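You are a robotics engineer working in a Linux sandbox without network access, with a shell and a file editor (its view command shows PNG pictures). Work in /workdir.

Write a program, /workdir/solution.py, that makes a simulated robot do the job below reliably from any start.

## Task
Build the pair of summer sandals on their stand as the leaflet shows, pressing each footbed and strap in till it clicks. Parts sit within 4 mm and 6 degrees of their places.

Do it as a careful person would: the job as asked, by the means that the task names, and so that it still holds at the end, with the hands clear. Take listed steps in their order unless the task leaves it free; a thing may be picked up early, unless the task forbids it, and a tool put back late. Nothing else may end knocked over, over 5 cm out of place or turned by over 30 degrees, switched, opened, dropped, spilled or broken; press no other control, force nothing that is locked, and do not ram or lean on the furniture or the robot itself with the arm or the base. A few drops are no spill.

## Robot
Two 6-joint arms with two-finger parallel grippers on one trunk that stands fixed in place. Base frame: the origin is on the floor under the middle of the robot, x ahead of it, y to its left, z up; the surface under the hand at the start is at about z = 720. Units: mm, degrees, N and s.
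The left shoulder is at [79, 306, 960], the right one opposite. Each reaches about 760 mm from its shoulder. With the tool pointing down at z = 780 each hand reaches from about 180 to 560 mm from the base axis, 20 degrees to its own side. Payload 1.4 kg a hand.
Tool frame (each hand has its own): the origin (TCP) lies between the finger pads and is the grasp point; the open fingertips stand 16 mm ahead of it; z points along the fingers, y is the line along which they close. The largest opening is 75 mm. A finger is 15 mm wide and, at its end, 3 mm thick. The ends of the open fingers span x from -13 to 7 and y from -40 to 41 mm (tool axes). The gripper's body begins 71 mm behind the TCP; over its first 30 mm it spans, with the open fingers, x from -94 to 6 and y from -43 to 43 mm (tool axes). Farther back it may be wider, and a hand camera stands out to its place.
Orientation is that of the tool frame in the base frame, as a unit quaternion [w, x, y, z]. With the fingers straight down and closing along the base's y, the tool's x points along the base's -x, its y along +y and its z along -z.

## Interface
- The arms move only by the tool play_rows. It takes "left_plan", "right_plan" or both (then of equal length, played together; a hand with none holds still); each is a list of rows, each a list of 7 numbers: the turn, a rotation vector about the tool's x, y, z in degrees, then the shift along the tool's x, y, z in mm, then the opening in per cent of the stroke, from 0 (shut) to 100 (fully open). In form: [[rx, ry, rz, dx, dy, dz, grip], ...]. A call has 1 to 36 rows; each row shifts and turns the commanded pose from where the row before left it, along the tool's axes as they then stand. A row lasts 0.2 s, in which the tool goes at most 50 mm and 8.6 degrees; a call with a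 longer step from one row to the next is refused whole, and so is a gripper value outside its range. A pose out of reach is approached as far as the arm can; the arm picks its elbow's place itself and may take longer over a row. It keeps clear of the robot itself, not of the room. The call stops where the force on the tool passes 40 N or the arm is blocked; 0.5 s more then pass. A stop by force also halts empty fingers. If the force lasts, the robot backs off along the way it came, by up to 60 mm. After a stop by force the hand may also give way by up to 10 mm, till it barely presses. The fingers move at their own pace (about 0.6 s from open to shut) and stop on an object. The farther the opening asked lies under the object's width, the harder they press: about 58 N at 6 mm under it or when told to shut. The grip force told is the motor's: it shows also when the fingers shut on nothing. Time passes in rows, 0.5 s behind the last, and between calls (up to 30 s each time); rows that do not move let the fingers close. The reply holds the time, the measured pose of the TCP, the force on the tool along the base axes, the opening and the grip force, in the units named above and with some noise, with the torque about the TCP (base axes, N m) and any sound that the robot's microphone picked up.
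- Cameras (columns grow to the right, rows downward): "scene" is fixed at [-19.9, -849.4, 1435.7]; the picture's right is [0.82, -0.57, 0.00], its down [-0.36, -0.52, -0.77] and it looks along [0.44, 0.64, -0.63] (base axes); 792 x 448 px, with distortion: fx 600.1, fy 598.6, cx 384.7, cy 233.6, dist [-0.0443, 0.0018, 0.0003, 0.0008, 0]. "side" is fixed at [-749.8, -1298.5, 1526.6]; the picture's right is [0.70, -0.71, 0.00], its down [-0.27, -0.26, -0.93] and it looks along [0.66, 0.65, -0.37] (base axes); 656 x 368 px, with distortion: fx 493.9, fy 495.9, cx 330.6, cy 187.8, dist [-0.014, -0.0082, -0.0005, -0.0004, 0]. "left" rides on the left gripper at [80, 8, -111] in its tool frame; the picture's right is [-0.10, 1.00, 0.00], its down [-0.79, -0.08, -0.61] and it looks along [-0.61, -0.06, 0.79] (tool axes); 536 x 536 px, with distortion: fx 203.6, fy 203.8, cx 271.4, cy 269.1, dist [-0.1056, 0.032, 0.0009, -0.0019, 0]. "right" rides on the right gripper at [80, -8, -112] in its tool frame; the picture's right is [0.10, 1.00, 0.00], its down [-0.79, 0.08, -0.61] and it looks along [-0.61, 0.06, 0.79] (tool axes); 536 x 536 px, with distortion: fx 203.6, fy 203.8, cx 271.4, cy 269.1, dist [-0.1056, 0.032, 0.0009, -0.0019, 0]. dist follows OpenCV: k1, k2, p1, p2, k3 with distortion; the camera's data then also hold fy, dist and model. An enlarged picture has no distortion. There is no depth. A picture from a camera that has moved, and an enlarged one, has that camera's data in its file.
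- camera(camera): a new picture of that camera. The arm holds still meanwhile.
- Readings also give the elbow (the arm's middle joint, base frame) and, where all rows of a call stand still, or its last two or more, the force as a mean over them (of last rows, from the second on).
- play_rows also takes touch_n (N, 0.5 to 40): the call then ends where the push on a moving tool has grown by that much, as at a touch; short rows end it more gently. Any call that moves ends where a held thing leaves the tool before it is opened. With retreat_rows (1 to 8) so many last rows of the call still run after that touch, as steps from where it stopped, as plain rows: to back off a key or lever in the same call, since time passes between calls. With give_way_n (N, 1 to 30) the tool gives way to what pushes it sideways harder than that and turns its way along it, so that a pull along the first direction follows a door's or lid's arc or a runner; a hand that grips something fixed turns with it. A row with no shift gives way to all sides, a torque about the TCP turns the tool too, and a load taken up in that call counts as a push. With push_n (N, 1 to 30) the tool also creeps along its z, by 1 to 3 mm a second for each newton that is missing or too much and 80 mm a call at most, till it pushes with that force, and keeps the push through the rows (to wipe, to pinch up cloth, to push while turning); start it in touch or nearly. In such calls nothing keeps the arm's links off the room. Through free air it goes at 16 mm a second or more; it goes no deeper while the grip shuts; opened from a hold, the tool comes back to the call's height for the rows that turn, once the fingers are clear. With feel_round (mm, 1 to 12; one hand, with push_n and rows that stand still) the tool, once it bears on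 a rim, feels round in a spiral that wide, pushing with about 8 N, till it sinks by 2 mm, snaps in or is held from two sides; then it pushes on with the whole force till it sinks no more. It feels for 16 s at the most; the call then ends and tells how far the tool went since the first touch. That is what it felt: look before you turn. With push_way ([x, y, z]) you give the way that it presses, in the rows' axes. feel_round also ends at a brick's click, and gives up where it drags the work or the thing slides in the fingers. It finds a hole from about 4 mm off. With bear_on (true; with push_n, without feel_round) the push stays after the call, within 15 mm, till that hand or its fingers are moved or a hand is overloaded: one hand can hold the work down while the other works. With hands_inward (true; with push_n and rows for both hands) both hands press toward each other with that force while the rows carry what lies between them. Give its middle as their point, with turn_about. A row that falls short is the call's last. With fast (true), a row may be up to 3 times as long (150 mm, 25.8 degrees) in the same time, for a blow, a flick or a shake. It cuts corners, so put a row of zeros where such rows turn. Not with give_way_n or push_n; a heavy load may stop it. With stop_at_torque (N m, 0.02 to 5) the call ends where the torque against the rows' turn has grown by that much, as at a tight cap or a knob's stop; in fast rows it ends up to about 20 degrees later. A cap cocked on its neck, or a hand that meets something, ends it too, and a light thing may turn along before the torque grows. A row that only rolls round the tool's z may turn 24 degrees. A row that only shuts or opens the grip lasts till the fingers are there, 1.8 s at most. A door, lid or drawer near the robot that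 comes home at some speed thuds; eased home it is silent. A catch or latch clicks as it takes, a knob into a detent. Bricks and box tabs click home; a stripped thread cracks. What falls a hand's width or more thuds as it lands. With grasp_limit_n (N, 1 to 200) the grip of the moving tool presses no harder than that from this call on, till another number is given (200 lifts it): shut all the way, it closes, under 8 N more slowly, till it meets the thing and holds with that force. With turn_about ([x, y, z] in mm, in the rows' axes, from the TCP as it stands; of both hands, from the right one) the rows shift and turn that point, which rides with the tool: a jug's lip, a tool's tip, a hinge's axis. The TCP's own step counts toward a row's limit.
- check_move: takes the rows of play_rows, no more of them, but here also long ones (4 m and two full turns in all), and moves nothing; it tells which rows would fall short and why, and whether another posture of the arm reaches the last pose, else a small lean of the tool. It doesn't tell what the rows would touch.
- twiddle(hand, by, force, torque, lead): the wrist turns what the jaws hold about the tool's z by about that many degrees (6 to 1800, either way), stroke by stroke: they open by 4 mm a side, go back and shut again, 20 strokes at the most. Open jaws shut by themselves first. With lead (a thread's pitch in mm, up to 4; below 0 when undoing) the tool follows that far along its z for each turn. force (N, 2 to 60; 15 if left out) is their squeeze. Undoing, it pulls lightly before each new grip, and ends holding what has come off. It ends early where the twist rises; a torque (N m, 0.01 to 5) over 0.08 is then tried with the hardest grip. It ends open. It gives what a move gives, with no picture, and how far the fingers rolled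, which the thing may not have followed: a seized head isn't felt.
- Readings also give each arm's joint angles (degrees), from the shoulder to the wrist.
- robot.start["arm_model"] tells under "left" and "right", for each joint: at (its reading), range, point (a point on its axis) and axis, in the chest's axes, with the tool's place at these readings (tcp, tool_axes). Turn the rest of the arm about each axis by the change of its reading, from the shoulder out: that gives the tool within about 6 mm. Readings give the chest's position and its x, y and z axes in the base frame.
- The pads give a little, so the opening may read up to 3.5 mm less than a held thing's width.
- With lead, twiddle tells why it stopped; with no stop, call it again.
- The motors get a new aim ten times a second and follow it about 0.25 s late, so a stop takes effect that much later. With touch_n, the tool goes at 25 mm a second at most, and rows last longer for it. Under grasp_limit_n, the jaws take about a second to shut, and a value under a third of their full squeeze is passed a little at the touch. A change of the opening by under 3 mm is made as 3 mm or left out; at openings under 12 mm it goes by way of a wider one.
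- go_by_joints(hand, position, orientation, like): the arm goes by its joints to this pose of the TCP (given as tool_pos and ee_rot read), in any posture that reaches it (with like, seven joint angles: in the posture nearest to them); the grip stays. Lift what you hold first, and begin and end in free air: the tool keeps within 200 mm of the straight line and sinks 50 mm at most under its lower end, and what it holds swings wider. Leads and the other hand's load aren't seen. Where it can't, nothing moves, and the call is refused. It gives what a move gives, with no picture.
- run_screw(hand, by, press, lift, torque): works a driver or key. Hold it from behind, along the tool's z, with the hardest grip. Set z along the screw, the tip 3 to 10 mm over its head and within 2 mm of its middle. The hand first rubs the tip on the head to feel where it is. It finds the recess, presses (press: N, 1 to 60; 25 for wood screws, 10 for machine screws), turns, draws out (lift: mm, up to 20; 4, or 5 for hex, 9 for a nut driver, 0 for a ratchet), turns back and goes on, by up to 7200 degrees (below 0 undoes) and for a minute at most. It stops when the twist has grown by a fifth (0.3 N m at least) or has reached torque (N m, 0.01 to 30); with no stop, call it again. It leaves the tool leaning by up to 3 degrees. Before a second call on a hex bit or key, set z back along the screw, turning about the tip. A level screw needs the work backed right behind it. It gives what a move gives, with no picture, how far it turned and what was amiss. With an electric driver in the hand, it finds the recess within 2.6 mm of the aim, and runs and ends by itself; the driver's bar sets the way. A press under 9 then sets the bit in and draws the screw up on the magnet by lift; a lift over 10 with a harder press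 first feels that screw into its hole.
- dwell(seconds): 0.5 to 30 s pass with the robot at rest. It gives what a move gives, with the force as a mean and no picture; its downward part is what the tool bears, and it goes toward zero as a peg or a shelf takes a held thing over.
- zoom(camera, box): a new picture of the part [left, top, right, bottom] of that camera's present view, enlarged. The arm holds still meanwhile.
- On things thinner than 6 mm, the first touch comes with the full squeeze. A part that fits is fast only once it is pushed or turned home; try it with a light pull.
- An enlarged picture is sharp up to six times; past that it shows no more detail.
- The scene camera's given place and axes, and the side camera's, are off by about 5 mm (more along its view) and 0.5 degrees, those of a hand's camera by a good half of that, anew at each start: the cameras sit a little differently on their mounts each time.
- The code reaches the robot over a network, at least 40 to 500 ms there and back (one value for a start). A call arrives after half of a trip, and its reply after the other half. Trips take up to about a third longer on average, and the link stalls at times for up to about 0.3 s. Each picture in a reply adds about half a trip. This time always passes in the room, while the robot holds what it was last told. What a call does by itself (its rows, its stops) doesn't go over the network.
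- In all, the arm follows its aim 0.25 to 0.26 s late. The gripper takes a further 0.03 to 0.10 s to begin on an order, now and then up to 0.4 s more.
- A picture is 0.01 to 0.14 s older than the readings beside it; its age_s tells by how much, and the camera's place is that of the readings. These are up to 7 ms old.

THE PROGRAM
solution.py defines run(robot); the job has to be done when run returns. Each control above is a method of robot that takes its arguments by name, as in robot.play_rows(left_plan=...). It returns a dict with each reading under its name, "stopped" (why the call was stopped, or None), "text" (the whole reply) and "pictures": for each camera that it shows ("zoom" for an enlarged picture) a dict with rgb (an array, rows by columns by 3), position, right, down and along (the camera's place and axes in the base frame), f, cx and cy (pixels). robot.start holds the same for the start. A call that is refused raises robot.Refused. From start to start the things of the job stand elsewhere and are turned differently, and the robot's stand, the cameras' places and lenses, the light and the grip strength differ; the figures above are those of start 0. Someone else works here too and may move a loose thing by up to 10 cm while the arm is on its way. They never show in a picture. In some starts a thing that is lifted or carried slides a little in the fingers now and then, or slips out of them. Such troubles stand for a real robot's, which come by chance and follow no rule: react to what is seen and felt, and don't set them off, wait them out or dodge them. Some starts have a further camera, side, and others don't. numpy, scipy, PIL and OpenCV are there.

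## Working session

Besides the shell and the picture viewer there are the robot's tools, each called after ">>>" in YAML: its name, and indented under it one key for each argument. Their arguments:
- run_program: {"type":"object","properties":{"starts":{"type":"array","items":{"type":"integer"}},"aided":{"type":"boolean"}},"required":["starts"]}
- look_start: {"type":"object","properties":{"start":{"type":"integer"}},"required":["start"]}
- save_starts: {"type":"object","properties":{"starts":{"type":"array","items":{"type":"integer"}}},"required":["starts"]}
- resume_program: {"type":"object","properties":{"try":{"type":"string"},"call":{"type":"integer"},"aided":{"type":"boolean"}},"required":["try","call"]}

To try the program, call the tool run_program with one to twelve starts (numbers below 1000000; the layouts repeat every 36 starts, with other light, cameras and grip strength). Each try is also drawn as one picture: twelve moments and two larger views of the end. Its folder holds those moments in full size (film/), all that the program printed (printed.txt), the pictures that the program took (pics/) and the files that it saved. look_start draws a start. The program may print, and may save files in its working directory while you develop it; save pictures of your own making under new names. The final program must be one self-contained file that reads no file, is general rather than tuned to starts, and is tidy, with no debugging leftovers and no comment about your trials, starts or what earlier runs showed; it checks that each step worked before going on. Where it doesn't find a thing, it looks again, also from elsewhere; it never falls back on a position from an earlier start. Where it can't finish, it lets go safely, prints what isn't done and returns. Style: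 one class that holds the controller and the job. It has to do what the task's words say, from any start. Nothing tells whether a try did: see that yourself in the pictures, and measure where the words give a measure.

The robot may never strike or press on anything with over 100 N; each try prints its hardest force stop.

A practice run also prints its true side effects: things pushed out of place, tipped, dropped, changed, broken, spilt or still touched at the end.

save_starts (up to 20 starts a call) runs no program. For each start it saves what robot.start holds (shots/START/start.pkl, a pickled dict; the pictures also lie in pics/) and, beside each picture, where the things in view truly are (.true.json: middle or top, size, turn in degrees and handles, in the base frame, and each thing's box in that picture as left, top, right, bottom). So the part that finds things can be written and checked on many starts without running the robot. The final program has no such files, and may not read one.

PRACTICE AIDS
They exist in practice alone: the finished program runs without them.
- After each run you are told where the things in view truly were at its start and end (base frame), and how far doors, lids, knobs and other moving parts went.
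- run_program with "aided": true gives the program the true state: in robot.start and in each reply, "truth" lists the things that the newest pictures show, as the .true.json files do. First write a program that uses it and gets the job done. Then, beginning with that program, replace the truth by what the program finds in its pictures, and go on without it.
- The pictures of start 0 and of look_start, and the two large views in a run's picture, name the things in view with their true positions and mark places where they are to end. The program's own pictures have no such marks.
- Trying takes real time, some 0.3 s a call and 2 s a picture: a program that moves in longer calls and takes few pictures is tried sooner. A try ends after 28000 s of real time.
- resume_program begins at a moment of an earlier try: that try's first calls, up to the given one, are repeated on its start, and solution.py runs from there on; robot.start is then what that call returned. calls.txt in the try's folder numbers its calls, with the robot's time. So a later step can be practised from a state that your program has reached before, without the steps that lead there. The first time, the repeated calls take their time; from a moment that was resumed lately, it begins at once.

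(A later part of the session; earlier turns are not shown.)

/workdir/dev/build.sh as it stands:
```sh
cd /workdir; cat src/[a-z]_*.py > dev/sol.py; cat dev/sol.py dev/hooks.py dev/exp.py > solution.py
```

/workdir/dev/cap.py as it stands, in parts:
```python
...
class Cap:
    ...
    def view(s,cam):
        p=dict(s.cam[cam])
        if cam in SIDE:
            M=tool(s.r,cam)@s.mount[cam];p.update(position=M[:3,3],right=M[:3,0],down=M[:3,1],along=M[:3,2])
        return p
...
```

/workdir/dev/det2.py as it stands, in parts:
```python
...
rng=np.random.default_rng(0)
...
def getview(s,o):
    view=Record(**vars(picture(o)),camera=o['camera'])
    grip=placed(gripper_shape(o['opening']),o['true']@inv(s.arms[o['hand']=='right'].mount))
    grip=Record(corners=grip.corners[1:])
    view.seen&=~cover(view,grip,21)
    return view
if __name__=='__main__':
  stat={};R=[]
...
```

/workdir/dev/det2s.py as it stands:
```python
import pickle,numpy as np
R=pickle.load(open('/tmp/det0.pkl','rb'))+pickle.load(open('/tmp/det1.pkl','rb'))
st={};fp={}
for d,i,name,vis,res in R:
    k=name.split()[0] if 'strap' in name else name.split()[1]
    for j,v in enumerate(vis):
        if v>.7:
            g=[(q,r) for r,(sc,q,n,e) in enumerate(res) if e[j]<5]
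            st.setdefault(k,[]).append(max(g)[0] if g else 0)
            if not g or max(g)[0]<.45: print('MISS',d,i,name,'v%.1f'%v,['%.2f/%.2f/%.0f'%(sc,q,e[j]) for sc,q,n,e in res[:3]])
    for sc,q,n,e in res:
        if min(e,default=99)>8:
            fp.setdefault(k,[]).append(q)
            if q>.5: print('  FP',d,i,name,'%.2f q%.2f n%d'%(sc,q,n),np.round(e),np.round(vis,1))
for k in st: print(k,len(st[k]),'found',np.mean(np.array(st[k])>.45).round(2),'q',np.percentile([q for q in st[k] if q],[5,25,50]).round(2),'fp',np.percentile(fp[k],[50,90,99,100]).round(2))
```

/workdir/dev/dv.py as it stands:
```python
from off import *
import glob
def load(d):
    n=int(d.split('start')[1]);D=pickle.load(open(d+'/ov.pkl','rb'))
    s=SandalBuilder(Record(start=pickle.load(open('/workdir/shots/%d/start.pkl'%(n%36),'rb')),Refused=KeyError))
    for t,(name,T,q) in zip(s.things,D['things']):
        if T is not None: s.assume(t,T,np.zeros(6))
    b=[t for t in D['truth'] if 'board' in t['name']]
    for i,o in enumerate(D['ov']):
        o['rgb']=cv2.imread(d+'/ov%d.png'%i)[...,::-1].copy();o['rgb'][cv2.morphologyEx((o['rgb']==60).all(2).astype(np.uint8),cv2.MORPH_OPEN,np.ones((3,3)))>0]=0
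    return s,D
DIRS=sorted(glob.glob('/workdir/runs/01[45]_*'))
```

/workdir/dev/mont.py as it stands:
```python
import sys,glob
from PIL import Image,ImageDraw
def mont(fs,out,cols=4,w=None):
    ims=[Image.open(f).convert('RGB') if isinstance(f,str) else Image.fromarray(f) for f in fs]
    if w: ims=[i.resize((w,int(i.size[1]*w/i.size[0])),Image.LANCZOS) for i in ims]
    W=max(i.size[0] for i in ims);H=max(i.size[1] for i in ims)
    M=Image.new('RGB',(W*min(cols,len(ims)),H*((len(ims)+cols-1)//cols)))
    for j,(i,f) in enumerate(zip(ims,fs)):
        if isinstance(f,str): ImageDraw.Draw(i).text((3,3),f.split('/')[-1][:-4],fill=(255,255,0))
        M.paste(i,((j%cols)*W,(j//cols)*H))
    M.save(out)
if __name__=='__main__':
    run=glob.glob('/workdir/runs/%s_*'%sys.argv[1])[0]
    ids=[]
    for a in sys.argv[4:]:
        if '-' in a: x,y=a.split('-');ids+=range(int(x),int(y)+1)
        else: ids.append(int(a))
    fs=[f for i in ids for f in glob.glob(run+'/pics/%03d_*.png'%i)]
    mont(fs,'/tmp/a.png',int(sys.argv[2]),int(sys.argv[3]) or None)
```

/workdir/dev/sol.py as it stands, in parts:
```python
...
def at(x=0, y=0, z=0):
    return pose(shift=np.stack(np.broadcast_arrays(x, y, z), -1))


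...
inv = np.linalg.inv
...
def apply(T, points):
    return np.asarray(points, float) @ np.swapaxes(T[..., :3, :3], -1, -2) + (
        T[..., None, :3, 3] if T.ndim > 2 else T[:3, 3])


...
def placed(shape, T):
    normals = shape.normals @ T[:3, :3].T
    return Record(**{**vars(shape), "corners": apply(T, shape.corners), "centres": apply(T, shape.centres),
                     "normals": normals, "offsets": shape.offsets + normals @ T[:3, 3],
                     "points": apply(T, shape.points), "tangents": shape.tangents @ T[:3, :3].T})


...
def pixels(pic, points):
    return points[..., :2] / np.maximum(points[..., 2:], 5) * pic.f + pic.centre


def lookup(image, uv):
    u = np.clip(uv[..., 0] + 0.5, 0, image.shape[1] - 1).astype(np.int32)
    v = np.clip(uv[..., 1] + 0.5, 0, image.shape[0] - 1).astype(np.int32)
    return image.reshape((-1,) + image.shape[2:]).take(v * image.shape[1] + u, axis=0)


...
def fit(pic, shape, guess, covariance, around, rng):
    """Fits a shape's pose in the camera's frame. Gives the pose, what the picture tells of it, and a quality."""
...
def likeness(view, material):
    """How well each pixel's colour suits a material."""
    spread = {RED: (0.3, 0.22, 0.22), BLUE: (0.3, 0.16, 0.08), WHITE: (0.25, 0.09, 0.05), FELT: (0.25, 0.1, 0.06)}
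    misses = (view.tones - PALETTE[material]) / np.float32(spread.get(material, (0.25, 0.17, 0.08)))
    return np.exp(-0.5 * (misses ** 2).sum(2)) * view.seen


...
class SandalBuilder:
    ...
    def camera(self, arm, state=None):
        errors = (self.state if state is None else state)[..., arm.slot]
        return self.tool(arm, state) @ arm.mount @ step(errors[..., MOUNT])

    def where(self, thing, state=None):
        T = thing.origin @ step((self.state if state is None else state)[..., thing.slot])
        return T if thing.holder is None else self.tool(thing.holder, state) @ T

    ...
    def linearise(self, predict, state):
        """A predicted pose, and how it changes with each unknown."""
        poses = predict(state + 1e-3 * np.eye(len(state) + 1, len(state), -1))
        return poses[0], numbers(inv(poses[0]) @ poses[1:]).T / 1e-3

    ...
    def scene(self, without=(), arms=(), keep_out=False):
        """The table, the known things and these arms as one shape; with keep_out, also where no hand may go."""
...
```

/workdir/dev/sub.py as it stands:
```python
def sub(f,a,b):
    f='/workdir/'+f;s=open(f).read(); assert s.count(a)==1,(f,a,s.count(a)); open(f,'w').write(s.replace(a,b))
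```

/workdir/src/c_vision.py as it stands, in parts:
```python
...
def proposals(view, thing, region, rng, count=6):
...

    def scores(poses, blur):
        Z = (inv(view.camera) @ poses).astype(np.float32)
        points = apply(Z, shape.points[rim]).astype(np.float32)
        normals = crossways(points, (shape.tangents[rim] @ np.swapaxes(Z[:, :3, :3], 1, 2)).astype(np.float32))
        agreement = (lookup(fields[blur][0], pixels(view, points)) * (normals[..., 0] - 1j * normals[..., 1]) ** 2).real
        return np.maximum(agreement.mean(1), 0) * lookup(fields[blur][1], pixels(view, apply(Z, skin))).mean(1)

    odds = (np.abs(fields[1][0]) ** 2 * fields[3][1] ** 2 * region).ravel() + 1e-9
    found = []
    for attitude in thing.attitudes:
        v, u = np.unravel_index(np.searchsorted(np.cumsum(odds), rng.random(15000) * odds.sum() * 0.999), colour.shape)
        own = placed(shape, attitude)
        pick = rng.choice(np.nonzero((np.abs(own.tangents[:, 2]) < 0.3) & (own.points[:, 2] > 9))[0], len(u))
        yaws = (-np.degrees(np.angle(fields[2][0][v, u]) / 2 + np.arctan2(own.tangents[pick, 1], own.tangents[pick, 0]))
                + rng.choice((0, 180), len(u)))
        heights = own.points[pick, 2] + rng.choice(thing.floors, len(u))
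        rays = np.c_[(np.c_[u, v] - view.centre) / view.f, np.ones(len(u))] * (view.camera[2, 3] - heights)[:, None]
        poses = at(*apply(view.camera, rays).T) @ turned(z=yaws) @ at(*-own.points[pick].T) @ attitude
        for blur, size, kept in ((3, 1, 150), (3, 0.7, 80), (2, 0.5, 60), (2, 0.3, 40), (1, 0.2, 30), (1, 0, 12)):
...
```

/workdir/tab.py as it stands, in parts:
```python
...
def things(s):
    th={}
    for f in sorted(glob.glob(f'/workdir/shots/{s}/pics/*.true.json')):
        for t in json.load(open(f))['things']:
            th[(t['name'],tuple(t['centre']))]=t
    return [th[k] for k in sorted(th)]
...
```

```bash
cd /workdir/dev && python3 - <<'EOF'
from sub import sub
sub('src/c_vision.py',"odds = (np.abs(fields[1][0]) ** 2 * fields[3][1] ** 2 * region).ravel() + 1e-9","odds = np.cumsum(np.abs(fields[1][0]) ** 2 * fields[3][1] ** 2 * region + 1e-9, dtype=float)")
sub('src/c_vision.py',"np.searchsorted(np.cumsum(odds), rng.random(15000) * odds.sum() * 0.999)","np.searchsorted(odds, rng.random(15000) * odds[-1])")
EOF
sh build.sh; export OMP_NUM_THREADS=1; time (python3 det2.py 0 2 & python3 det2.py 1 2; wait); python3 det2s.py
```

```text
MISS 4_start0 1 left platform v0.9 ['0.67/0.63/12', '0.32/0.24/148', '0.30/0.25/164']
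  FP 4_start0 1 left platform 0.67 q0.63 n243 [12.] [0.9]
MISS 4_start0 1 red strap v1.0 ['0.24/0.33/275', '0.19/0.23/249', '0.18/0.28/255']
  FP 4_start0 1 red strap 0.18 q0.65 n145 [907.  14.] [0. 1.]
MISS 4_start0 1 white strap v1.0 ['0.30/0.48/8', '0.23/0.43/14', '0.19/0.16/53']
MISS 4_start0 1 blue strap v1.0 ['0.14/0.84/10', '0.12/0.82/10', '0.11/0.38/41']
  FP 4_start0 1 blue strap 0.14 q0.84 n47 [581.  10.] [0. 1.]
  FP 4_start0 1 blue strap 0.12 q0.82 n46 [582.  10.] [0. 1.]
  FP 4_start0 1 blue strap 0.07 q0.52 n48 [546.  34.] [0. 1.]
MISS 4_start0 1 right footbed v1.0 ['0.84/0.88/13', '0.53/0.13/111', '0.40/0.26/146']
  FP 4_start0 1 right footbed 0.84 q0.88 n108 [13.] [1.]
MISS 4_start0 2 white strap v1.0 ['0.43/0.68/7', '0.24/0.51/71', '0.19/0.28/43']
  FP 4_start0 2 white strap 0.24 q0.51 n131 [ 71. 942.] [1. 0.]
MISS 4_start0 5 left platform v1.0 ['0.71/0.45/3', '0.55/0.41/4', '0.28/0.18/161']
  FP 4_start0 5 left footbed 0.69 q0.51 n97 [573.] [0.7]
MISS 4_start0 5 red strap v1.0 ['0.23/0.74/6', '0.21/0.71/7', '0.21/0.55/9']
  FP 4_start0 5 red strap 0.21 q0.55 n171 [924.   9.] [0.6 1. ]
  FP 4_start0 5 white strap 0.11 q0.61 n38 [ 56. 855.] [0.4 0. ]
MISS 4_start0 6 white strap v1.0 ['0.16/0.86/5', '0.15/0.89/5', '0.11/0.23/201']
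  FP 4_start0 6 blue strap 0.06 q0.50 n44 [ 30. 557.] [1. 0.]
MISS 5_start1 1 blue strap v0.9 ['0.18/0.94/591', '0.18/0.95/593', '0.11/0.48/589']
  FP 5_start1 1 right platform 0.35 q0.56 n83 [168.] [1.]
  FP 5_start1 1 right footbed 0.75 q0.52 n104 [576.] [1.]
  FP 5_start1 1 right footbed 0.52 q0.60 n52 [577.] [1.]
  FP 5_start1 2 left platform 0.35 q0.67 n122 [9.] [0.6]
MISS 5_start1 2 red strap v0.9 ['0.36/0.83/5', '0.26/0.34/171', '0.25/0.28/279']
MISS 5_start1 2 right footbed v1.0 ['0.91/0.95/6', '0.40/0.30/169', '0.39/0.23/145']
MISS 5_start1 5 left footbed v1.0 ['0.53/0.17/803', '0.51/0.23/810', '0.50/0.34/683']
  FP 5_start1 5 left footbed 0.42 q0.83 n45 [14.] [1.]
MISS 5_start1 5 red strap v1.0 ['0.26/0.53/28', '0.25/0.23/27', '0.21/0.36/5']
  FP 5_start1 5 red strap 0.26 q0.53 n80 [912.  28.] [0.6 1. ]
  FP 5_start1 5 white strap 0.09 q0.54 n73 [327. 512.] [0. 0.]
  FP 5_start1 5 white strap 0.08 q0.52 n73 [319. 519.] [0. 0.]
MISS 5_start1 6 left footbed v1.0 ['0.56/0.72/12', '0.39/0.27/163', '0.36/0.00/372']
  FP 5_start1 6 left footbed 0.56 q0.72 n28 [12.] [1.]
MISS _start16 1 left platform v1.0 ['0.80/0.63/6', '0.41/0.21/157', '0.35/0.27/440']
MISS _start16 1 white strap v1.0 ['0.17/0.66/8', '0.15/0.23/776', '0.15/0.22/53']
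MISS _start16 1 blue strap v1.0 ['0.18/0.89/6', '0.16/0.89/6', '0.08/0.16/39']
MISS _start16 1 right footbed v0.8 ['0.61/0.93/6', '0.56/0.13/558', '0.50/0.48/353']
MISS _start16 2 left platform v1.0 ['0.81/0.65/8', '0.27/0.14/154', '0.26/0.15/279']
MISS _start16 2 red strap v0.9 ['0.24/0.24/137', '0.22/0.33/129', '0.20/0.22/266']
MISS _start16 2 white strap v1.0 ['0.34/0.78/6', '0.22/0.21/60', '0.14/0.30/61']
MISS _start16 2 right footbed v0.8 ['0.54/0.98/6', '0.51/0.30/127', '0.49/0.20/198']
  FP _start16 5 left footbed 0.65 q0.54 n100 [567.] [1.]
MISS _start16 5 red strap v1.0 ['0.11/0.20/50', '0.11/0.26/56', '0.10/0.52/22']
  FP _start16 5 red strap 0.10 q0.52 n137 [ 22. 886.] [1. 0.]
  FP _start16 5 red strap 0.10 q0.54 n137 [ 19. 887.] [1. 0.]
MISS _start16 5 white strap v1.0 ['0.15/0.21/404', '0.14/0.21/404', '0.13/0.29/421']
MISS _start16 5 blue strap v1.0 ['0.17/0.75/10', '0.15/0.78/11', '0.13/0.84/582']
  FP _start16 5 blue strap 0.17 q0.75 n81 [ 10. 593.] [1.  0.8]
  FP _start16 5 blue strap 0.15 q0.78 n82 [ 11. 594.] [1.  0.8]
  FP _start16 5 blue strap 0.13 q0.84 n60 [582.   9.] [1.  0.8]
  FP _start16 5 blue strap 0.13 q0.59 n107 [ 12. 594.] [1.  0.8]
MISS _start16 6 left platform v0.9 ['0.41/0.46/8', '0.33/0.28/9', '0.33/0.35/453']
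MISS _start16 6 white strap v1.0 ['0.17/0.55/10', '0.15/0.50/8', '0.15/0.45/6']
  FP _start16 6 white strap 0.17 q0.55 n145 [974.  10.] [0. 1.]
  FP _start16 6 white strap 0.15 q0.50 n165 [976.   8.] [0. 1.]
MISS _start22 1 right platform v0.7 ['0.39/0.17/342', '0.33/0.31/447', '0.29/0.47/7']
MISS _start22 1 right footbed v0.7 ['0.49/0.20/120', '0.45/0.27/553', '0.44/0.23/458']
  FP _start22 1 right footbed 0.42 q0.56 n52 [571.] [0.7]
MISS _start22 2 left platform v0.8 ['0.43/0.72/12', '0.34/0.12/453', '0.24/0.14/287']
  FP _start22 2 left platform 0.43 q0.72 n183 [12.] [0.8]
  FP _start22 2 left footbed 0.39 q0.57 n37 [736.] [0.]
  FP _start22 2 white strap 0.17 q0.52 n141 [ 11. 894.] [1. 0.]
MISS _start22 2 blue strap v0.9 ['0.05/0.34/52', '0.05/0.32/12', '0.04/0.85/9']
  FP _start22 2 blue strap 0.04 q0.85 n104 [596.   9.] [0.  0.9]
MISS _start22 5 left platform v0.7 ['0.45/0.33/446', '0.30/0.56/6', '0.26/0.15/153']
  FP _start22 5 blue strap 0.07 q0.65 n35 [532. 714.] [0.5 1. ]
MISS _start22 5 right platform v1.0 ['0.78/0.61/10', '0.35/0.38/332', '0.32/0.24/163']
  FP _start22 5 right platform 0.78 q0.61 n255 [10.] [1.]
MISS _start22 6 left footbed v1.0 ['0.91/0.94/10', '0.42/0.24/113', '0.41/0.32/243']
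  FP _start22 6 left footbed 0.91 q0.94 n101 [10.] [1.]
  FP _start22 6 red strap 0.11 q0.52 n64 [ 28. 942.] [0.4 0. ]
MISS _start22 6 white strap v1.0 ['0.18/0.67/8', '0.17/0.54/10', '0.15/0.23/38']
  FP _start22 6 white strap 0.17 q0.54 n173 [897.  10.] [0. 1.]
MISS _start22 6 blue strap v1.0 ['0.16/0.92/10', '0.13/0.93/11', '0.05/0.53/35']
  FP _start22 6 blue strap 0.16 q0.92 n32 [ 10. 597.] [1. 0.]
  FP _start22 6 blue strap 0.13 q0.93 n32 [ 11. 598.] [1. 0.]
  FP _start22 6 blue strap 0.05 q0.53 n75 [ 35. 626.] [1. 0.]
  FP _start22 6 right platform 0.39 q0.58 n146 [11.] [0.6]
  FP _start28 1 left footbed 0.63 q0.58 n79 [571.] [0.]
MISS _start28 1 red strap v1.0 ['0.28/0.19/169', '0.24/0.29/188', '0.24/0.23/189']
MISS _start28 1 right platform v0.7 ['0.44/0.58/6', '0.43/0.24/455', '0.36/0.25/454']
  FP _start28 2 left platform 0.45 q0.57 n135 [10.] [0.7]
MISS _start28 2 red strap v1.0 ['0.39/0.53/7', '0.18/0.20/18', '0.16/0.23/182']
MISS _start28 2 white strap v0.8 ['0.21/0.56/9', '0.20/0.69/8', '0.18/0.26/24']
  FP _start28 2 white strap 0.21 q0.56 n93 [  9. 910.] [0.8 0. ]
MISS _start28 2 right footbed v1.0 ['0.86/0.94/8', '0.47/0.23/124', '0.43/0.24/192']
  FP _start28 2 right footbed 0.86 q0.94 n93 [8.] [1.]
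MISS _start28 5 white strap v1.0 ['0.19/0.65/5', '0.18/0.39/11', '0.14/0.29/240']
MISS _start28 5 blue strap v1.0 ['0.12/0.55/16', '0.10/0.47/17', '0.10/0.49/588']
  FP _start28 5 blue strap 0.12 q0.55 n86 [ 16. 574.] [1.  0.9]
  FP _start28 5 blue strap 0.08 q0.66 n97 [591.  12.] [1.  0.9]
MISS _start28 6 blue strap v1.0 ['0.11/0.81/8', '0.10/0.82/8', '0.06/0.35/50']
  FP _start33 1 left footbed 0.53 q0.51 n83 [556.] [0.]
MISS _start33 2 red strap v1.0 ['0.26/0.26/136', '0.20/0.12/20', '0.19/0.25/112']
MISS _start33 2 white strap v1.0 ['0.37/0.43/4', '0.22/0.47/41', '0.20/0.34/68']
MISS _start33 2 blue strap v1.0 ['0.10/0.58/17', '0.10/0.39/30', '0.06/0.18/78']
  FP _start33 2 blue strap 0.10 q0.58 n91 [604.  17.] [0. 1.]
MISS _start33 2 right footbed v0.9 ['0.74/0.91/7', '0.47/0.32/237', '0.38/0.23/145']
MISS _start33 5 red strap v1.0 ['0.13/0.41/7', '0.11/0.29/9', '0.10/0.23/23']
MISS _start33 5 blue strap v1.0 ['0.07/0.35/31', '0.07/0.30/25', '0.05/0.13/43']
MISS _start33 6 left footbed v1.0 ['0.86/0.87/5', '0.40/0.31/328', '0.38/0.25/261']
MISS 5_start5 1 red strap v0.7 ['0.38/0.90/7', '0.24/0.29/16', '0.18/0.29/367']
  FP 5_start5 1 white strap 0.17 q0.51 n74 [ 41. 806.] [0.7 0. ]
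MISS 5_start5 2 left platform v1.0 ['0.81/0.57/8', '0.29/0.15/32', '0.28/0.15/158']
  FP 5_start5 2 left platform 0.81 q0.57 n240 [8.] [1.]
MISS 5_start5 2 white strap v0.7 ['0.10/0.17/630', '0.09/0.27/668', '0.09/0.09/677']
MISS 5_start5 2 blue strap v1.0 ['0.18/0.91/7', '0.17/0.92/7', '0.10/0.44/37']
MISS 5_start5 2 right footbed v1.0 ['0.88/0.91/6', '0.49/0.21/195', '0.47/0.26/124']
MISS 5_start5 5 white strap v1.0 ['0.16/0.21/485', '0.13/0.20/479', '0.11/0.24/477']
MISS 5_start5 6 left footbed v1.0 ['0.86/0.97/6', '0.39/0.26/145', '0.32/0.25/165']
MISS _start34 1 left platform v1.0 ['0.84/0.73/7', '0.28/0.25/434', '0.25/0.10/301']
MISS _start34 1 red strap v1.0 ['0.20/0.88/8', '0.18/0.88/8', '0.15/0.22/17']
  FP _start34 1 red strap 0.20 q0.88 n133 [948.   8.] [0. 1.]
  FP _start34 1 red strap 0.18 q0.88 n133 [953.   8.] [0. 1.]
MISS _start34 1 right platform v0.8 ['0.44/0.58/11', '0.40/0.36/450', '0.31/0.22/596']
  FP _start34 1 right platform 0.44 q0.58 n178 [11.] [0.8]
MISS _start34 1 right footbed v1.0 ['0.89/0.95/6', '0.47/0.49/594', '0.47/0.20/192']
MISS _start34 2 red strap v1.0 ['0.17/0.93/15', '0.16/0.10/20', '0.16/0.10/18']
  FP _start34 2 red strap 0.17 q0.93 n84 [930.  15.] [0. 1.]
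  FP _start34 2 white strap 0.09 q0.62 n36 [ 64. 966.] [0.5 0. ]
  FP _start34 2 right footbed 0.45 q0.96 n67 [10.] [0.7]
MISS _start34 5 left footbed v1.0 ['0.76/0.98/6', '0.54/0.16/116', '0.51/0.22/350']
MISS _start34 5 red strap v1.0 ['0.19/0.62/8', '0.18/0.33/10', '0.13/0.16/32']
  FP _start34 5 red strap 0.19 q0.62 n128 [  8. 968.] [1. 0.]
MISS _start34 5 white strap v1.0 ['0.17/0.21/451', '0.16/0.28/493', '0.15/0.25/494']
MISS _start34 5 blue strap v0.8 ['0.09/0.65/13', '0.08/0.92/7', '0.08/0.87/7']
  FP _start34 5 blue strap 0.09 q0.65 n97 [ 13. 588.] [0.8 0. ]
MISS _start34 5 right platform v0.9 ['0.75/0.68/6', '0.36/0.15/160', '0.35/0.08/219']
  FP _start34 5 right footbed 0.48 q0.58 n34 [693.] [0.7]
MISS _start34 6 left footbed v1.0 ['0.87/0.95/10', '0.46/0.19/121', '0.45/0.17/192']
  FP _start34 6 left footbed 0.87 q0.95 n89 [10.] [1.]
MISS _start34 6 red strap v1.0 ['0.33/0.77/8', '0.14/0.39/64', '0.13/0.29/17']
MISS _start34 6 white strap v1.0 ['0.17/0.30/67', '0.15/0.27/39', '0.13/0.53/8']
  FP _start34 6 white strap 0.13 q0.53 n190 [1000.    8.] [0. 1.]
MISS _start34 6 blue strap v1.0 ['0.23/0.94/10', '0.21/0.94/10', '0.10/0.41/48']
  FP _start34 6 blue strap 0.23 q0.94 n58 [ 10. 593.] [1. 0.]
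  FP _start34 6 blue strap 0.21 q0.94 n60 [ 10. 591.] [1. 0.]
  FP _start34 6 blue strap 0.10 q0.58 n74 [ 50. 634.] [1. 0.]
MISS _start34 6 right platform v0.9 ['0.71/0.65/11', '0.25/0.12/310', '0.25/0.04/332']
  FP _start34 6 right platform 0.71 q0.65 n235 [11.] [0.9]
MISS _start11 1 left platform v1.0 ['0.71/0.61/9', '0.33/0.13/149', '0.26/0.13/156']
  FP _start11 1 left platform 0.71 q0.61 n260 [9.] [1.]
MISS _start11 1 blue strap v1.0 ['0.18/0.93/7', '0.17/0.93/7', '0.05/0.12/61']
MISS _start11 1 right footbed v1.0 ['0.89/0.89/8', '0.49/0.18/116', '0.41/0.24/177']
  FP _start11 1 right footbed 0.89 q0.89 n104 [8.] [1.]
  FP _start11 2 left platform 0.22 q0.63 n108 [18.] [0.5]
MISS _start11 2 red strap v1.0 ['0.22/0.34/136', '0.19/0.28/260', '0.17/0.15/23']
MISS _start11 2 blue strap v1.0 ['0.08/0.39/37', '0.08/0.51/13', '0.08/0.80/23']
  FP _start11 2 blue strap 0.08 q0.51 n103 [600.  13.] [0. 1.]
  FP _start11 2 blue strap 0.08 q0.80 n49 [607.  23.] [0. 1.]
  FP _start11 2 blue strap 0.06 q0.79 n50 [598.  14.] [0. 1.]
MISS _start11 2 right footbed v0.9 ['0.84/0.93/14', '0.43/0.39/18', '0.40/0.43/254']
  FP _start11 2 right footbed 0.84 q0.93 n60 [14.] [0.9]
MISS _start11 5 left platform v1.0 ['0.79/0.69/10', '0.48/0.26/441', '0.34/0.22/549']
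  FP _start11 5 left platform 0.79 q0.69 n226 [10.] [1.]
MISS _start11 5 left footbed v1.0 ['0.75/0.97/8', '0.73/0.45/568', '0.52/0.24/117']
  FP _start11 5 left footbed 0.75 q0.97 n96 [8.] [1.]
MISS _start11 5 red strap v1.0 ['0.11/0.52/13', '0.11/0.29/10', '0.09/0.34/12']
  FP _start11 5 red strap 0.11 q0.52 n108 [ 13. 946.] [1. 0.]
MISS _start11 5 white strap v1.0 ['0.12/0.30/383', '0.12/0.22/49', '0.12/0.25/381']
  FP _start11 5 white strap 0.12 q0.56 n165 [616.  13.] [0. 1.]
MISS _start11 5 blue strap v1.0 ['0.12/0.82/9', '0.11/0.90/8', '0.11/0.68/566']
MISS _start11 5 blue strap v0.8 ['0.12/0.82/580', '0.11/0.90/580', '0.11/0.68/21']
  FP _start11 5 blue strap 0.12 q0.82 n97 [  9. 580.] [1.  0.8]
  FP _start11 5 blue strap 0.11 q0.90 n90 [  8. 580.] [1.  0.8]
  FP _start11 5 blue strap 0.11 q0.68 n50 [566.  21.] [1.  0.8]
  FP _start11 5 blue strap 0.10 q0.63 n48 [560.  27.] [1.  0.8]
MISS _start11 5 right platform v1.0 ['0.80/0.66/9', '0.50/0.30/446', '0.40/0.38/164']
  FP _start11 5 right platform 0.80 q0.66 n214 [9.] [1.]
MISS _start11 6 left platform v1.0 ['0.57/0.55/10', '0.47/0.25/451', '0.36/0.19/448']
  FP _start11 6 left platform 0.57 q0.55 n216 [10.] [1.]
MISS _start11 6 red strap v1.0 ['0.18/0.28/973', '0.18/0.22/977', '0.17/0.14/970']
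MISS _start11 6 red strap v0.9 ['0.18/0.28/78', '0.18/0.22/74', '0.17/0.14/80']
MISS _start11 6 right footbed v0.9 ['0.66/0.81/11', '0.60/0.72/11', '0.58/0.19/683']
  FP _start11 6 right footbed 0.66 q0.81 n54 [11.] [0.9]
  FP _start11 6 right footbed 0.60 q0.72 n103 [11.] [0.9]
MISS _start21 1 left platform v1.0 ['0.83/0.70/10', '0.34/0.19/150', '0.33/0.20/154']
  FP _start21 1 left platform 0.83 q0.70 n249 [10.] [1.]
MISS _start21 1 red strap v1.0 ['0.36/0.69/10', '0.28/0.36/30', '0.22/0.26/227']
  FP _start21 1 red strap 0.36 q0.69 n145 [958.  10.] [0. 1.]
MISS _start21 1 white strap v1.0 ['0.24/0.62/6', '0.15/0.18/65', '0.11/0.31/69']
  FP _start21 1 blue strap 0.10 q0.96 n39 [578.   9.] [0.  0.6]
  FP _start21 1 blue strap 0.09 q0.54 n42 [597.  22.] [0.  0.6]
MISS _start21 1 right footbed v1.0 ['0.88/0.97/10', '0.45/0.14/119', '0.39/0.22/144']
  FP _start21 1 right footbed 0.88 q0.97 n104 [10.] [1.]
MISS _start21 2 left platform v1.0 ['0.74/0.55/14', '0.56/0.40/15', '0.33/0.13/154']
  FP _start21 2 left platform 0.74 q0.55 n199 [14.] [1.]
MISS _start21 2 red strap v1.0 ['0.19/0.27/216', '0.17/0.22/179', '0.16/0.17/259']
MISS _start21 2 right footbed v1.0 ['0.81/0.96/11', '0.48/0.20/121', '0.43/0.22/184']
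  FP _start21 2 right footbed 0.81 q0.96 n98 [11.] [1.]
MISS _start21 5 left platform v1.0 ['0.66/0.62/8', '0.42/0.40/7', '0.34/0.19/167']
MISS _start21 5 red strap v1.0 ['0.32/0.59/10', '0.31/0.43/10', '0.24/0.31/19']
  FP _start21 5 red strap 0.32 q0.59 n153 [966.  10.] [1. 1.]
  FP _start21 5 white strap 0.10 q0.74 n38 [ 50. 857.] [0.4 0. ]
MISS _start21 5 right footbed v1.0 ['0.84/0.79/7', '0.47/0.31/558', '0.45/0.27/675']
MISS _start21 6 left footbed v1.0 ['0.88/0.94/7', '0.40/0.00/254', '0.39/0.00/223']
MISS _start21 6 red strap v1.0 ['0.28/0.68/6', '0.13/0.22/37', '0.12/0.21/31']
MISS _start21 6 white strap v1.0 ['0.16/0.31/60', '0.16/0.85/6', '0.16/0.25/30']
MISS _start21 6 blue strap v1.0 ['0.23/0.94/8', '0.23/0.94/8', '0.06/0.55/9']
  FP _start21 6 blue strap 0.23 q0.94 n68 [  8. 590.] [1. 0.]
  FP _start21 6 blue strap 0.23 q0.94 n68 [  8. 591.] [1. 0.]
  FP _start21 6 blue strap 0.06 q0.55 n69 [  9. 584.] [1. 0.]
MISS _start21 6 right platform v0.8 ['0.53/0.63/9', '0.40/0.39/149', '0.27/0.12/383']
  FP _start21 6 right platform 0.53 q0.63 n212 [9.] [0.8]
  FP _start25 1 white strap 0.17 q0.63 n137 [ 13. 937.] [1. 0.]
  FP _start25 1 white strap 0.16 q0.55 n132 [ 13. 937.] [1. 0.]
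  FP _start25 1 blue strap 0.18 q0.77 n62 [587.  10.] [0. 1.]
MISS _start25 2 left platform v0.9 ['0.63/0.57/6', '0.25/0.20/268', '0.24/0.17/307']
MISS _start25 5 left footbed v0.8 ['0.56/0.93/9', '0.47/0.14/118', '0.46/0.28/376']
  FP _start25 5 left footbed 0.56 q0.93 n87 [9.] [0.8]
MISS _start25 5 red strap v1.0 ['0.18/0.48/9', '0.17/0.78/9', '0.12/0.23/57']
  FP _start25 5 red strap 0.17 q0.78 n127 [  9. 891.] [1. 0.]
MISS _start25 5 blue strap v1.0 ['0.14/0.89/9', '0.12/0.76/9', '0.10/0.71/22']
  FP _start25 5 blue strap 0.14 q0.89 n62 [  9. 599.] [1. 0.]
  FP _start25 5 blue strap 0.12 q0.76 n72 [  9. 596.] [1. 0.]
  FP _start25 5 blue strap 0.10 q0.71 n40 [ 22. 616.] [1. 0.]
MISS _start25 5 right platform v0.9 ['0.74/0.66/9', '0.38/0.16/157', '0.27/0.20/279']
  FP _start25 5 right platform 0.74 q0.66 n237 [9.] [0.9]
MISS _start25 6 left footbed v1.0 ['0.91/0.98/12', '0.42/0.22/146', '0.38/0.24/282']
  FP _start25 6 left footbed 0.91 q0.98 n84 [12.] [1.]
MISS _start25 6 red strap v1.0 ['0.28/0.92/12', '0.11/0.17/54', '0.09/0.24/19']
  FP _start25 6 red strap 0.28 q0.92 n126 [ 12. 892.] [1. 0.]
MISS _start25 6 white strap v1.0 ['0.19/0.86/11', '0.16/0.21/45', '0.12/0.27/36']
  FP _start25 6 white strap 0.19 q0.86 n189 [954.  11.] [0. 1.]
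MISS _start25 6 blue strap v1.0 ['0.22/0.97/12', '0.21/0.98/12', '0.11/0.48/18']
  FP _start25 6 blue strap 0.22 q0.97 n48 [ 12. 600.] [1. 0.]
  FP _start25 6 blue strap 0.21 q0.98 n51 [ 12. 600.] [1. 0.]
  FP _start25 6 blue strap 0.07 q0.53 n44 [ 31. 570.] [1. 0.]
  FP _start25 6 right platform 0.32 q0.60 n162 [13.] [0.6]
MISS _start30 1 right platform v1.0 ['0.68/0.57/8', '0.45/0.29/459', '0.34/0.31/10']
  FP _start30 1 right platform 0.68 q0.57 n199 [8.] [1.]
MISS _start30 2 left platform v1.0 ['0.83/0.59/10', '0.31/0.15/39', '0.27/0.14/468']
  FP _start30 2 left platform 0.83 q0.59 n265 [10.] [1.]
  FP _start30 2 blue strap 0.09 q0.52 n96 [617.  30.] [0. 1.]
  FP _start30 2 blue strap 0.05 q0.55 n49 [563.  26.] [0. 1.]
MISS _start30 2 right footbed v0.9 ['0.68/0.86/9', '0.53/0.19/199', '0.42/0.24/130']
  FP _start30 2 right footbed 0.68 q0.86 n79 [9.] [0.9]
MISS _start30 5 left platform v1.0 ['0.66/0.62/7', '0.45/0.29/462', '0.39/0.38/8']
MISS _start30 5 white strap v1.0 ['0.16/0.29/24', '0.15/0.52/13', '0.15/0.17/472']
  FP _start30 5 white strap 0.15 q0.52 n170 [ 13. 924.] [1. 0.]
MISS _start30 5 blue strap v1.0 ['0.12/0.88/5', '0.11/0.87/6', '0.09/0.29/581']
MISS _start30 5 blue strap v1.0 ['0.12/0.88/588', '0.11/0.87/589', '0.09/0.29/11']
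MISS _start30 5 right footbed v0.7 ['0.57/0.61/563', '0.44/0.98/8', '0.41/0.29/140']
  FP _start30 5 right footbed 0.57 q0.61 n99 [563.] [0.7]
MISS _start30 6 left footbed v1.0 ['0.80/0.92/10', '0.37/0.36/185', '0.36/0.24/145']
  FP _start30 6 left footbed 0.80 q0.92 n108 [10.] [1.]
MISS _start30 6 red strap v1.0 ['0.43/0.84/6', '0.14/0.34/977', '0.12/0.00/852']
MISS _start30 6 white strap v0.9 ['0.15/0.54/14', '0.14/0.61/8', '0.13/0.48/14']
  FP _start30 6 white strap 0.15 q0.54 n129 [943.  14.] [0.7 0.9]
MISS _start30 6 blue strap v1.0 ['0.20/0.84/11', '0.18/0.83/11', '0.11/0.81/559']
MISS _start30 6 blue strap v0.9 ['0.20/0.84/597', '0.18/0.83/598', '0.11/0.81/30']
  FP _start30 6 blue strap 0.20 q0.84 n104 [ 11. 597.] [1.  0.9]
  FP _start30 6 blue strap 0.18 q0.83 n101 [ 11. 598.] [1.  0.9]
  FP _start30 6 blue strap 0.11 q0.81 n93 [559.  30.] [1.  0.9]
  FP _start30 6 blue strap 0.11 q0.86 n96 [552.  36.] [1.  0.9]
  FP _start30 6 blue strap 0.10 q0.73 n79 [553.  36.] [1.  0.9]
MISS _start30 6 right platform v0.8 ['0.44/0.48/11', '0.25/0.09/323', '0.24/0.12/255']
  FP _start30 6 right footbed 0.46 q0.58 n74 [552.] [0.6]
MISS 5_start4 1 left footbed v1.0 ['0.55/0.34/746', '0.50/0.37/626', '0.45/0.22/215']
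MISS 5_start4 1 red strap v0.8 ['0.22/0.75/884', '0.11/0.41/890', '0.11/0.23/875']
MISS 5_start4 1 blue strap v0.9 ['0.15/0.92/589', '0.12/0.81/590', '0.08/0.46/620']
  FP 5_start4 2 left footbed 0.74 q0.62 n103 [622.] [0.]
MISS 5_start4 2 white strap v1.0 ['0.22/0.36/68', '0.10/0.19/21', '0.10/0.25/246']
  FP 5_start4 2 blue strap 0.13 q0.60 n63 [609.  18.] [0.  0.6]
  FP 5_start4 2 blue strap 0.12 q0.62 n66 [608.  17.] [0.  0.6]
  FP 5_start4 5 left platform 0.27 q0.57 n119 [12.] [0.6]
MISS 5_start4 5 left footbed v0.9 ['0.47/0.18/187', '0.39/0.26/411', '0.39/0.28/226']
  FP 5_start4 5 left footbed 0.37 q0.84 n65 [13.] [0.9]
MISS 5_start4 5 red strap v1.0 ['0.18/0.63/8', '0.15/0.46/10', '0.11/0.24/31']
MISS 5_start4 5 white strap v1.0 ['0.12/0.33/531', '0.12/0.13/844', '0.12/0.28/535']
MISS 5_start4 5 blue strap v1.0 ['0.11/0.76/9', '0.09/0.24/21', '0.09/0.71/9']
  FP 5_start4 5 blue strap 0.11 q0.76 n111 [  9. 594.] [1. 0.]
  FP 5_start4 5 blue strap 0.09 q0.71 n99 [  9. 594.] [1. 0.]
MISS 5_start4 5 right platform v1.0 ['0.76/0.62/12', '0.41/0.15/150', '0.30/0.17/158']
  FP 5_start4 5 right platform 0.76 q0.62 n250 [12.] [1.]
  FP 5_start4 5 right footbed 0.58 q0.56 n92 [570.] [0.]
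MISS 5_start4 6 left footbed v1.0 ['0.67/0.93/16', '0.48/0.29/195', '0.43/0.17/220']
  FP 5_start4 6 left footbed 0.67 q0.93 n82 [16.] [1.]
MISS 5_start4 6 red strap v1.0 ['0.33/0.67/12', '0.16/0.20/668', '0.15/0.17/46']
  FP 5_start4 6 red strap 0.33 q0.67 n160 [ 12. 889.] [1. 0.]
MISS 5_start4 6 white strap v1.0 ['0.24/0.76/10', '0.19/0.32/19', '0.16/0.41/17']
  FP 5_start4 6 white strap 0.24 q0.76 n173 [880.  10.] [0. 1.]
MISS 5_start4 6 blue strap v0.8 ['0.16/0.95/15', '0.12/0.97/13', '0.10/0.33/57']
  FP 5_start4 6 blue strap 0.16 q0.95 n32 [ 15. 604.] [0.8 0. ]
  FP 5_start4 6 blue strap 0.12 q0.97 n33 [ 13. 600.] [0.8 0. ]
MISS 5_start4 6 right platform v1.0 ['0.78/0.65/15', '0.30/0.22/155', '0.27/0.09/187']
  FP 5_start4 6 right platform 0.78 q0.65 n255 [15.] [1.]
  FP 5_start4 6 right footbed 0.66 q0.56 n96 [564.] [0.]
MISS 5_start8 1 right platform v1.0 ['0.76/0.66/6', '0.47/0.29/446', '0.35/0.25/547']
  FP 5_start8 1 right footbed 0.65 q0.53 n90 [550.] [1.]
MISS 5_start8 2 left platform v0.9 ['0.67/0.66/14', '0.26/0.17/153', '0.25/0.12/145']
  FP 5_start8 2 left platform 0.67 q0.66 n215 [14.] [0.9]
MISS 5_start8 2 red strap v1.0 ['0.34/0.82/7', '0.33/0.58/10', '0.24/0.34/100']
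  FP 5_start8 2 red strap 0.33 q0.58 n185 [905.  10.] [0. 1.]
MISS 5_start8 2 right footbed v1.0 ['0.77/0.98/9', '0.48/0.21/105', '0.44/0.32/179']
  FP 5_start8 2 right footbed 0.77 q0.98 n59 [9.] [1.]
MISS 5_start8 5 red strap v1.0 ['0.18/0.37/8', '0.18/0.19/910', '0.17/0.42/914']
MISS 5_start8 5 blue strap v0.8 ['0.10/0.23/25', '0.10/0.30/21', '0.07/0.29/64']
MISS 5_start8 6 left footbed v0.9 ['0.62/0.95/7', '0.34/0.41/161', '0.32/0.00/289']
MISS 5_start8 6 red strap v1.0 ['0.31/0.85/7', '0.18/0.54/7', '0.17/0.38/13']
MISS 5_start8 6 right platform v0.7 ['0.38/0.50/8', '0.21/0.10/319', '0.20/0.10/248']
platform 67 found 0.49 q [0.49 0.57 0.61] fp [0.15 0.34 0.66 0.72]
red 48 found 0.33 q [0.57 0.65 0.75] fp [0.26 0.4  0.88 0.93]
white 42 found 0.43 q [0.52 0.69 0.73] fp [0.26 0.44 0.7  0.86]
blue 50 found 0.44 q [0.72 0.85 0.88] fp [0.27 0.79 0.97 0.98]
footbed 60 found 0.43 q [0.89 0.91 0.93] fp [0.25 0.43 0.96 0.98]
real	4m1.130s
user	7m39.982s
sys	0m8.988s
```

```bash
cd /workdir/dev && cat > det3.py <<'EOF'
from det2 import *
for d in DIRS[:14:2]:
    s,D=load(d);out=[]
    C=D['cov'];X=D['state']
    for i in (1,2,5,6):
        o=D['ov'][i];arm=s.arms[o['hand']=='right'];arm.q=o['q'];view=getview(s,o)
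        t=[t for t in s.things if t.name==('right footbed' if i<5 else 'left footbed')][0]
        if t.origin is None: continue
        P=s.where(t)[:3,3]
        def hit(state):
            c=s.camera(arm,state);return inv(c)@at(*P)
        Z,J=s.linearise(hit,X);sd=np.sqrt(np.diag(J@C@J.T))
        around=placed(s.scene(s.things[2:]),inv(view.camera))
        r=fit(view,t.shape,inv(view.camera)@s.where(t),np.diag([1,1,2,8,8,2.])**2,around,rng)
        e=(view.camera@r.Z)[:3,3]-P
        e2=(s.camera(arm,X)@inv(o['true'])@view.camera@r.Z)[:3,3]-P
        out.append('%d q%.1f e%s e2%s sd%s'%(i,r.quality,e[:2].round(),e2[:2].round(),sd[3:5].round()))
    print(d[-7:],*out)
EOF
OMP_NUM_THREADS=1 python3 det3.py; grep -h "fit" ../runs/015_start11/log.txt | head -14
```

```text
_start0 1 q0.7 e[-10.   8.] e2[-5.  6.] sd[3. 3.] 2 q0.9 e[-8. 13.] e2[-2. 11.] sd[3. 2.] 5 q1.0 e[3. 3.] e2[-1.  0.] sd[3. 2.] 6 q0.9 e[1. 0.] e2[-4. -2.] sd[3. 2.]
_start1 1 q1.0 e[2. 0.] e2[1. 2.] sd[2. 2.] 2 q1.0 e[-2.  6.] e2[-2.  7.] sd[2. 2.] 5 q0.8 e[ 8. -8.] e2[ 8. -7.] sd[3. 2.] 6 q0.8 e[ 8. -5.] e2[ 6. -5.] sd[2. 2.]
start16 1 q0.9 e[-6. -1.] e2[-3. -0.] sd[3. 2.] 2 q1.0 e[-5.  4.] e2[-2.  4.] sd[3. 2.] 5 q0.9 e[4. 1.] e2[0. 0.] sd[2. 2.] 6 q0.9 e[ 2. -1.] e2[-3. -2.] sd[2. 2.]
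start22 1 q1.0 e[-2.  2.] e2[-3.  2.] sd[2. 2.] 2 q1.0 e[-3.  7.] e2[-3.  6.] sd[3. 2.] 5 q0.9 e[-8. -2.] e2[-4.  1.] sd[3. 2.] 6 q0.9 e[-8. -7.] e2[-3. -3.] sd[2. 2.]
start28 1 q0.7 e[-4.  1.] e2[-1.  3.] sd[2. 2.] 2 q0.9 e[-5.  7.] e2[-3.  7.] sd[2. 2.] 5 q1.0 e[0. 2.] e2[-3.  2.] sd[2. 2.] 6 q0.9 e[-1. -4.] e2[-2. -3.] sd[2. 2.]
start33 1 q0.8 e[-4.  3.] e2[-2.  3.] sd[3. 2.] 2 q0.9 e[-5.  7.] e2[-4.  7.] sd[3. 2.] 5 q1.0 e[-0.  1.] e2[-4.  2.] sd[3. 2.] 6 q0.8 e[ 1. -5.] e2[-3. -3.] sd[3. 2.]
_start5 1 q0.9 e[-3.  1.] e2[ 2. -0.] sd[2. 2.] 2 q0.9 e[-4.  5.] e2[1. 6.] sd[2. 2.] 5 q1.0 e[-0. -1.] e2[ 1. -1.] sd[2. 2.] 6 q1.0 e[-2. -5.] e2[-1. -4.] sd[3. 2.]
   [1] fit l:fingers q=0.89 n=74 d= [-0.01 -0.14  0.12 -3.78  0.65  0.93]
   [2] fit r:fingers q=0.94 n=74 d= [-0.1   0.    0.15 -0.06 -0.53  1.67]
   [12] fit l:stand q=0.90 n=156 d= [ 3.53 -4.   -3.88 23.07  0.49 20.53]
   [14] fit l:stand q=0.89 n=157 d= [ 0.41 -0.22  0.5  -1.09  3.48  1.3 ]
   [16] fit l:stand q=0.96 n=157 d= [-0.5   0.05  0.05  1.96 -2.84 -1.14]
   [18] fit l:stand q=0.92 n=162 d= [-0.09 -0.15  0.15  0.02  0.14  1.1 ]
   [20] fit l:stand q=0.94 n=161 d= [-0.13  0.1   0.09  0.09 -0.58  0.17]
   [51] fit r:stand q=0.94 n=157 d= [ 2.8   1.83  0.73 -6.44 12.02 14.42]
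   [53] fit r:stand q=0.94 n=168 d= [-0.36  0.16 -0.15 -0.98 -0.52 -3.  ]
   [55] fit r:stand q=0.97 n=171 d= [-0.11  0.17 -0.05 -0.54  0.19 -0.03]
   [57] fit r:stand q=0.97 n=178 d= [-0.25  0.12 -0.28  0.79 -0.61 -0.32]
   [59] fit r:stand q=0.96 n=160 d= [-0.26  0.01 -0.38  0.93 -0.42  0.09]
   [90] fit r:red strap q=0.81 n=146 d= [ 1.01 -0.94  1.01  6.53  4.72 -1.9 ]
   [91] fit r:red strap q=0.11 n=162 d= [-4.37 -3.92 -3.68  7.92 -4.43  4.21]
```

```bash
cd /workdir/dev && cat > crop.py <<'EOF'
from det2 import *
from mont import mont
def crop(n,i,name,k=None,R=90):
    d=[d for d in DIRS if d.endswith('start%d'%n)][0];s,D=load(d);o=D['ov'][i];view=getview(s,o)
    ts=[t for t in s.things if t.name==name and t.origin is not None]
    t=max(ts,key=lambda t:lookup(view.seen,pixels(view,apply(inv(view.camera)@s.where(t),t.shape.points))).mean())
    u,v=pixels(view,apply(inv(view.camera)@s.where(t),t.shape.points)).mean(0).astype(int)
    cut=lambda im:np.pad(im,[(200,200),(200,200)]+[(0,0)]*(im.ndim-2))[v+200-R:v+200+R,u+200-R:u+200+R]
    return view,o,t,cut
if __name__=='__main__':
    A=[];B=[]
    for n,i,name in [(16,5,'white'),(5,5,'white'),(34,5,'white'),(11,5,'white'),(4,5,'white'),(4,2,'white'),(33,5,'red'),(11,6,'red')]:
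        view,o,t,cut=crop(n,i,name+' strap');A.append(cut(o['rgb']));B.append(np.dstack([(cut(likeness(view,t.material))*255).astype(np.uint8)]*3))
    mont(A+B,'/tmp/a.png',8)
EOF
python3 crop.py
```

```text
(no output)
```

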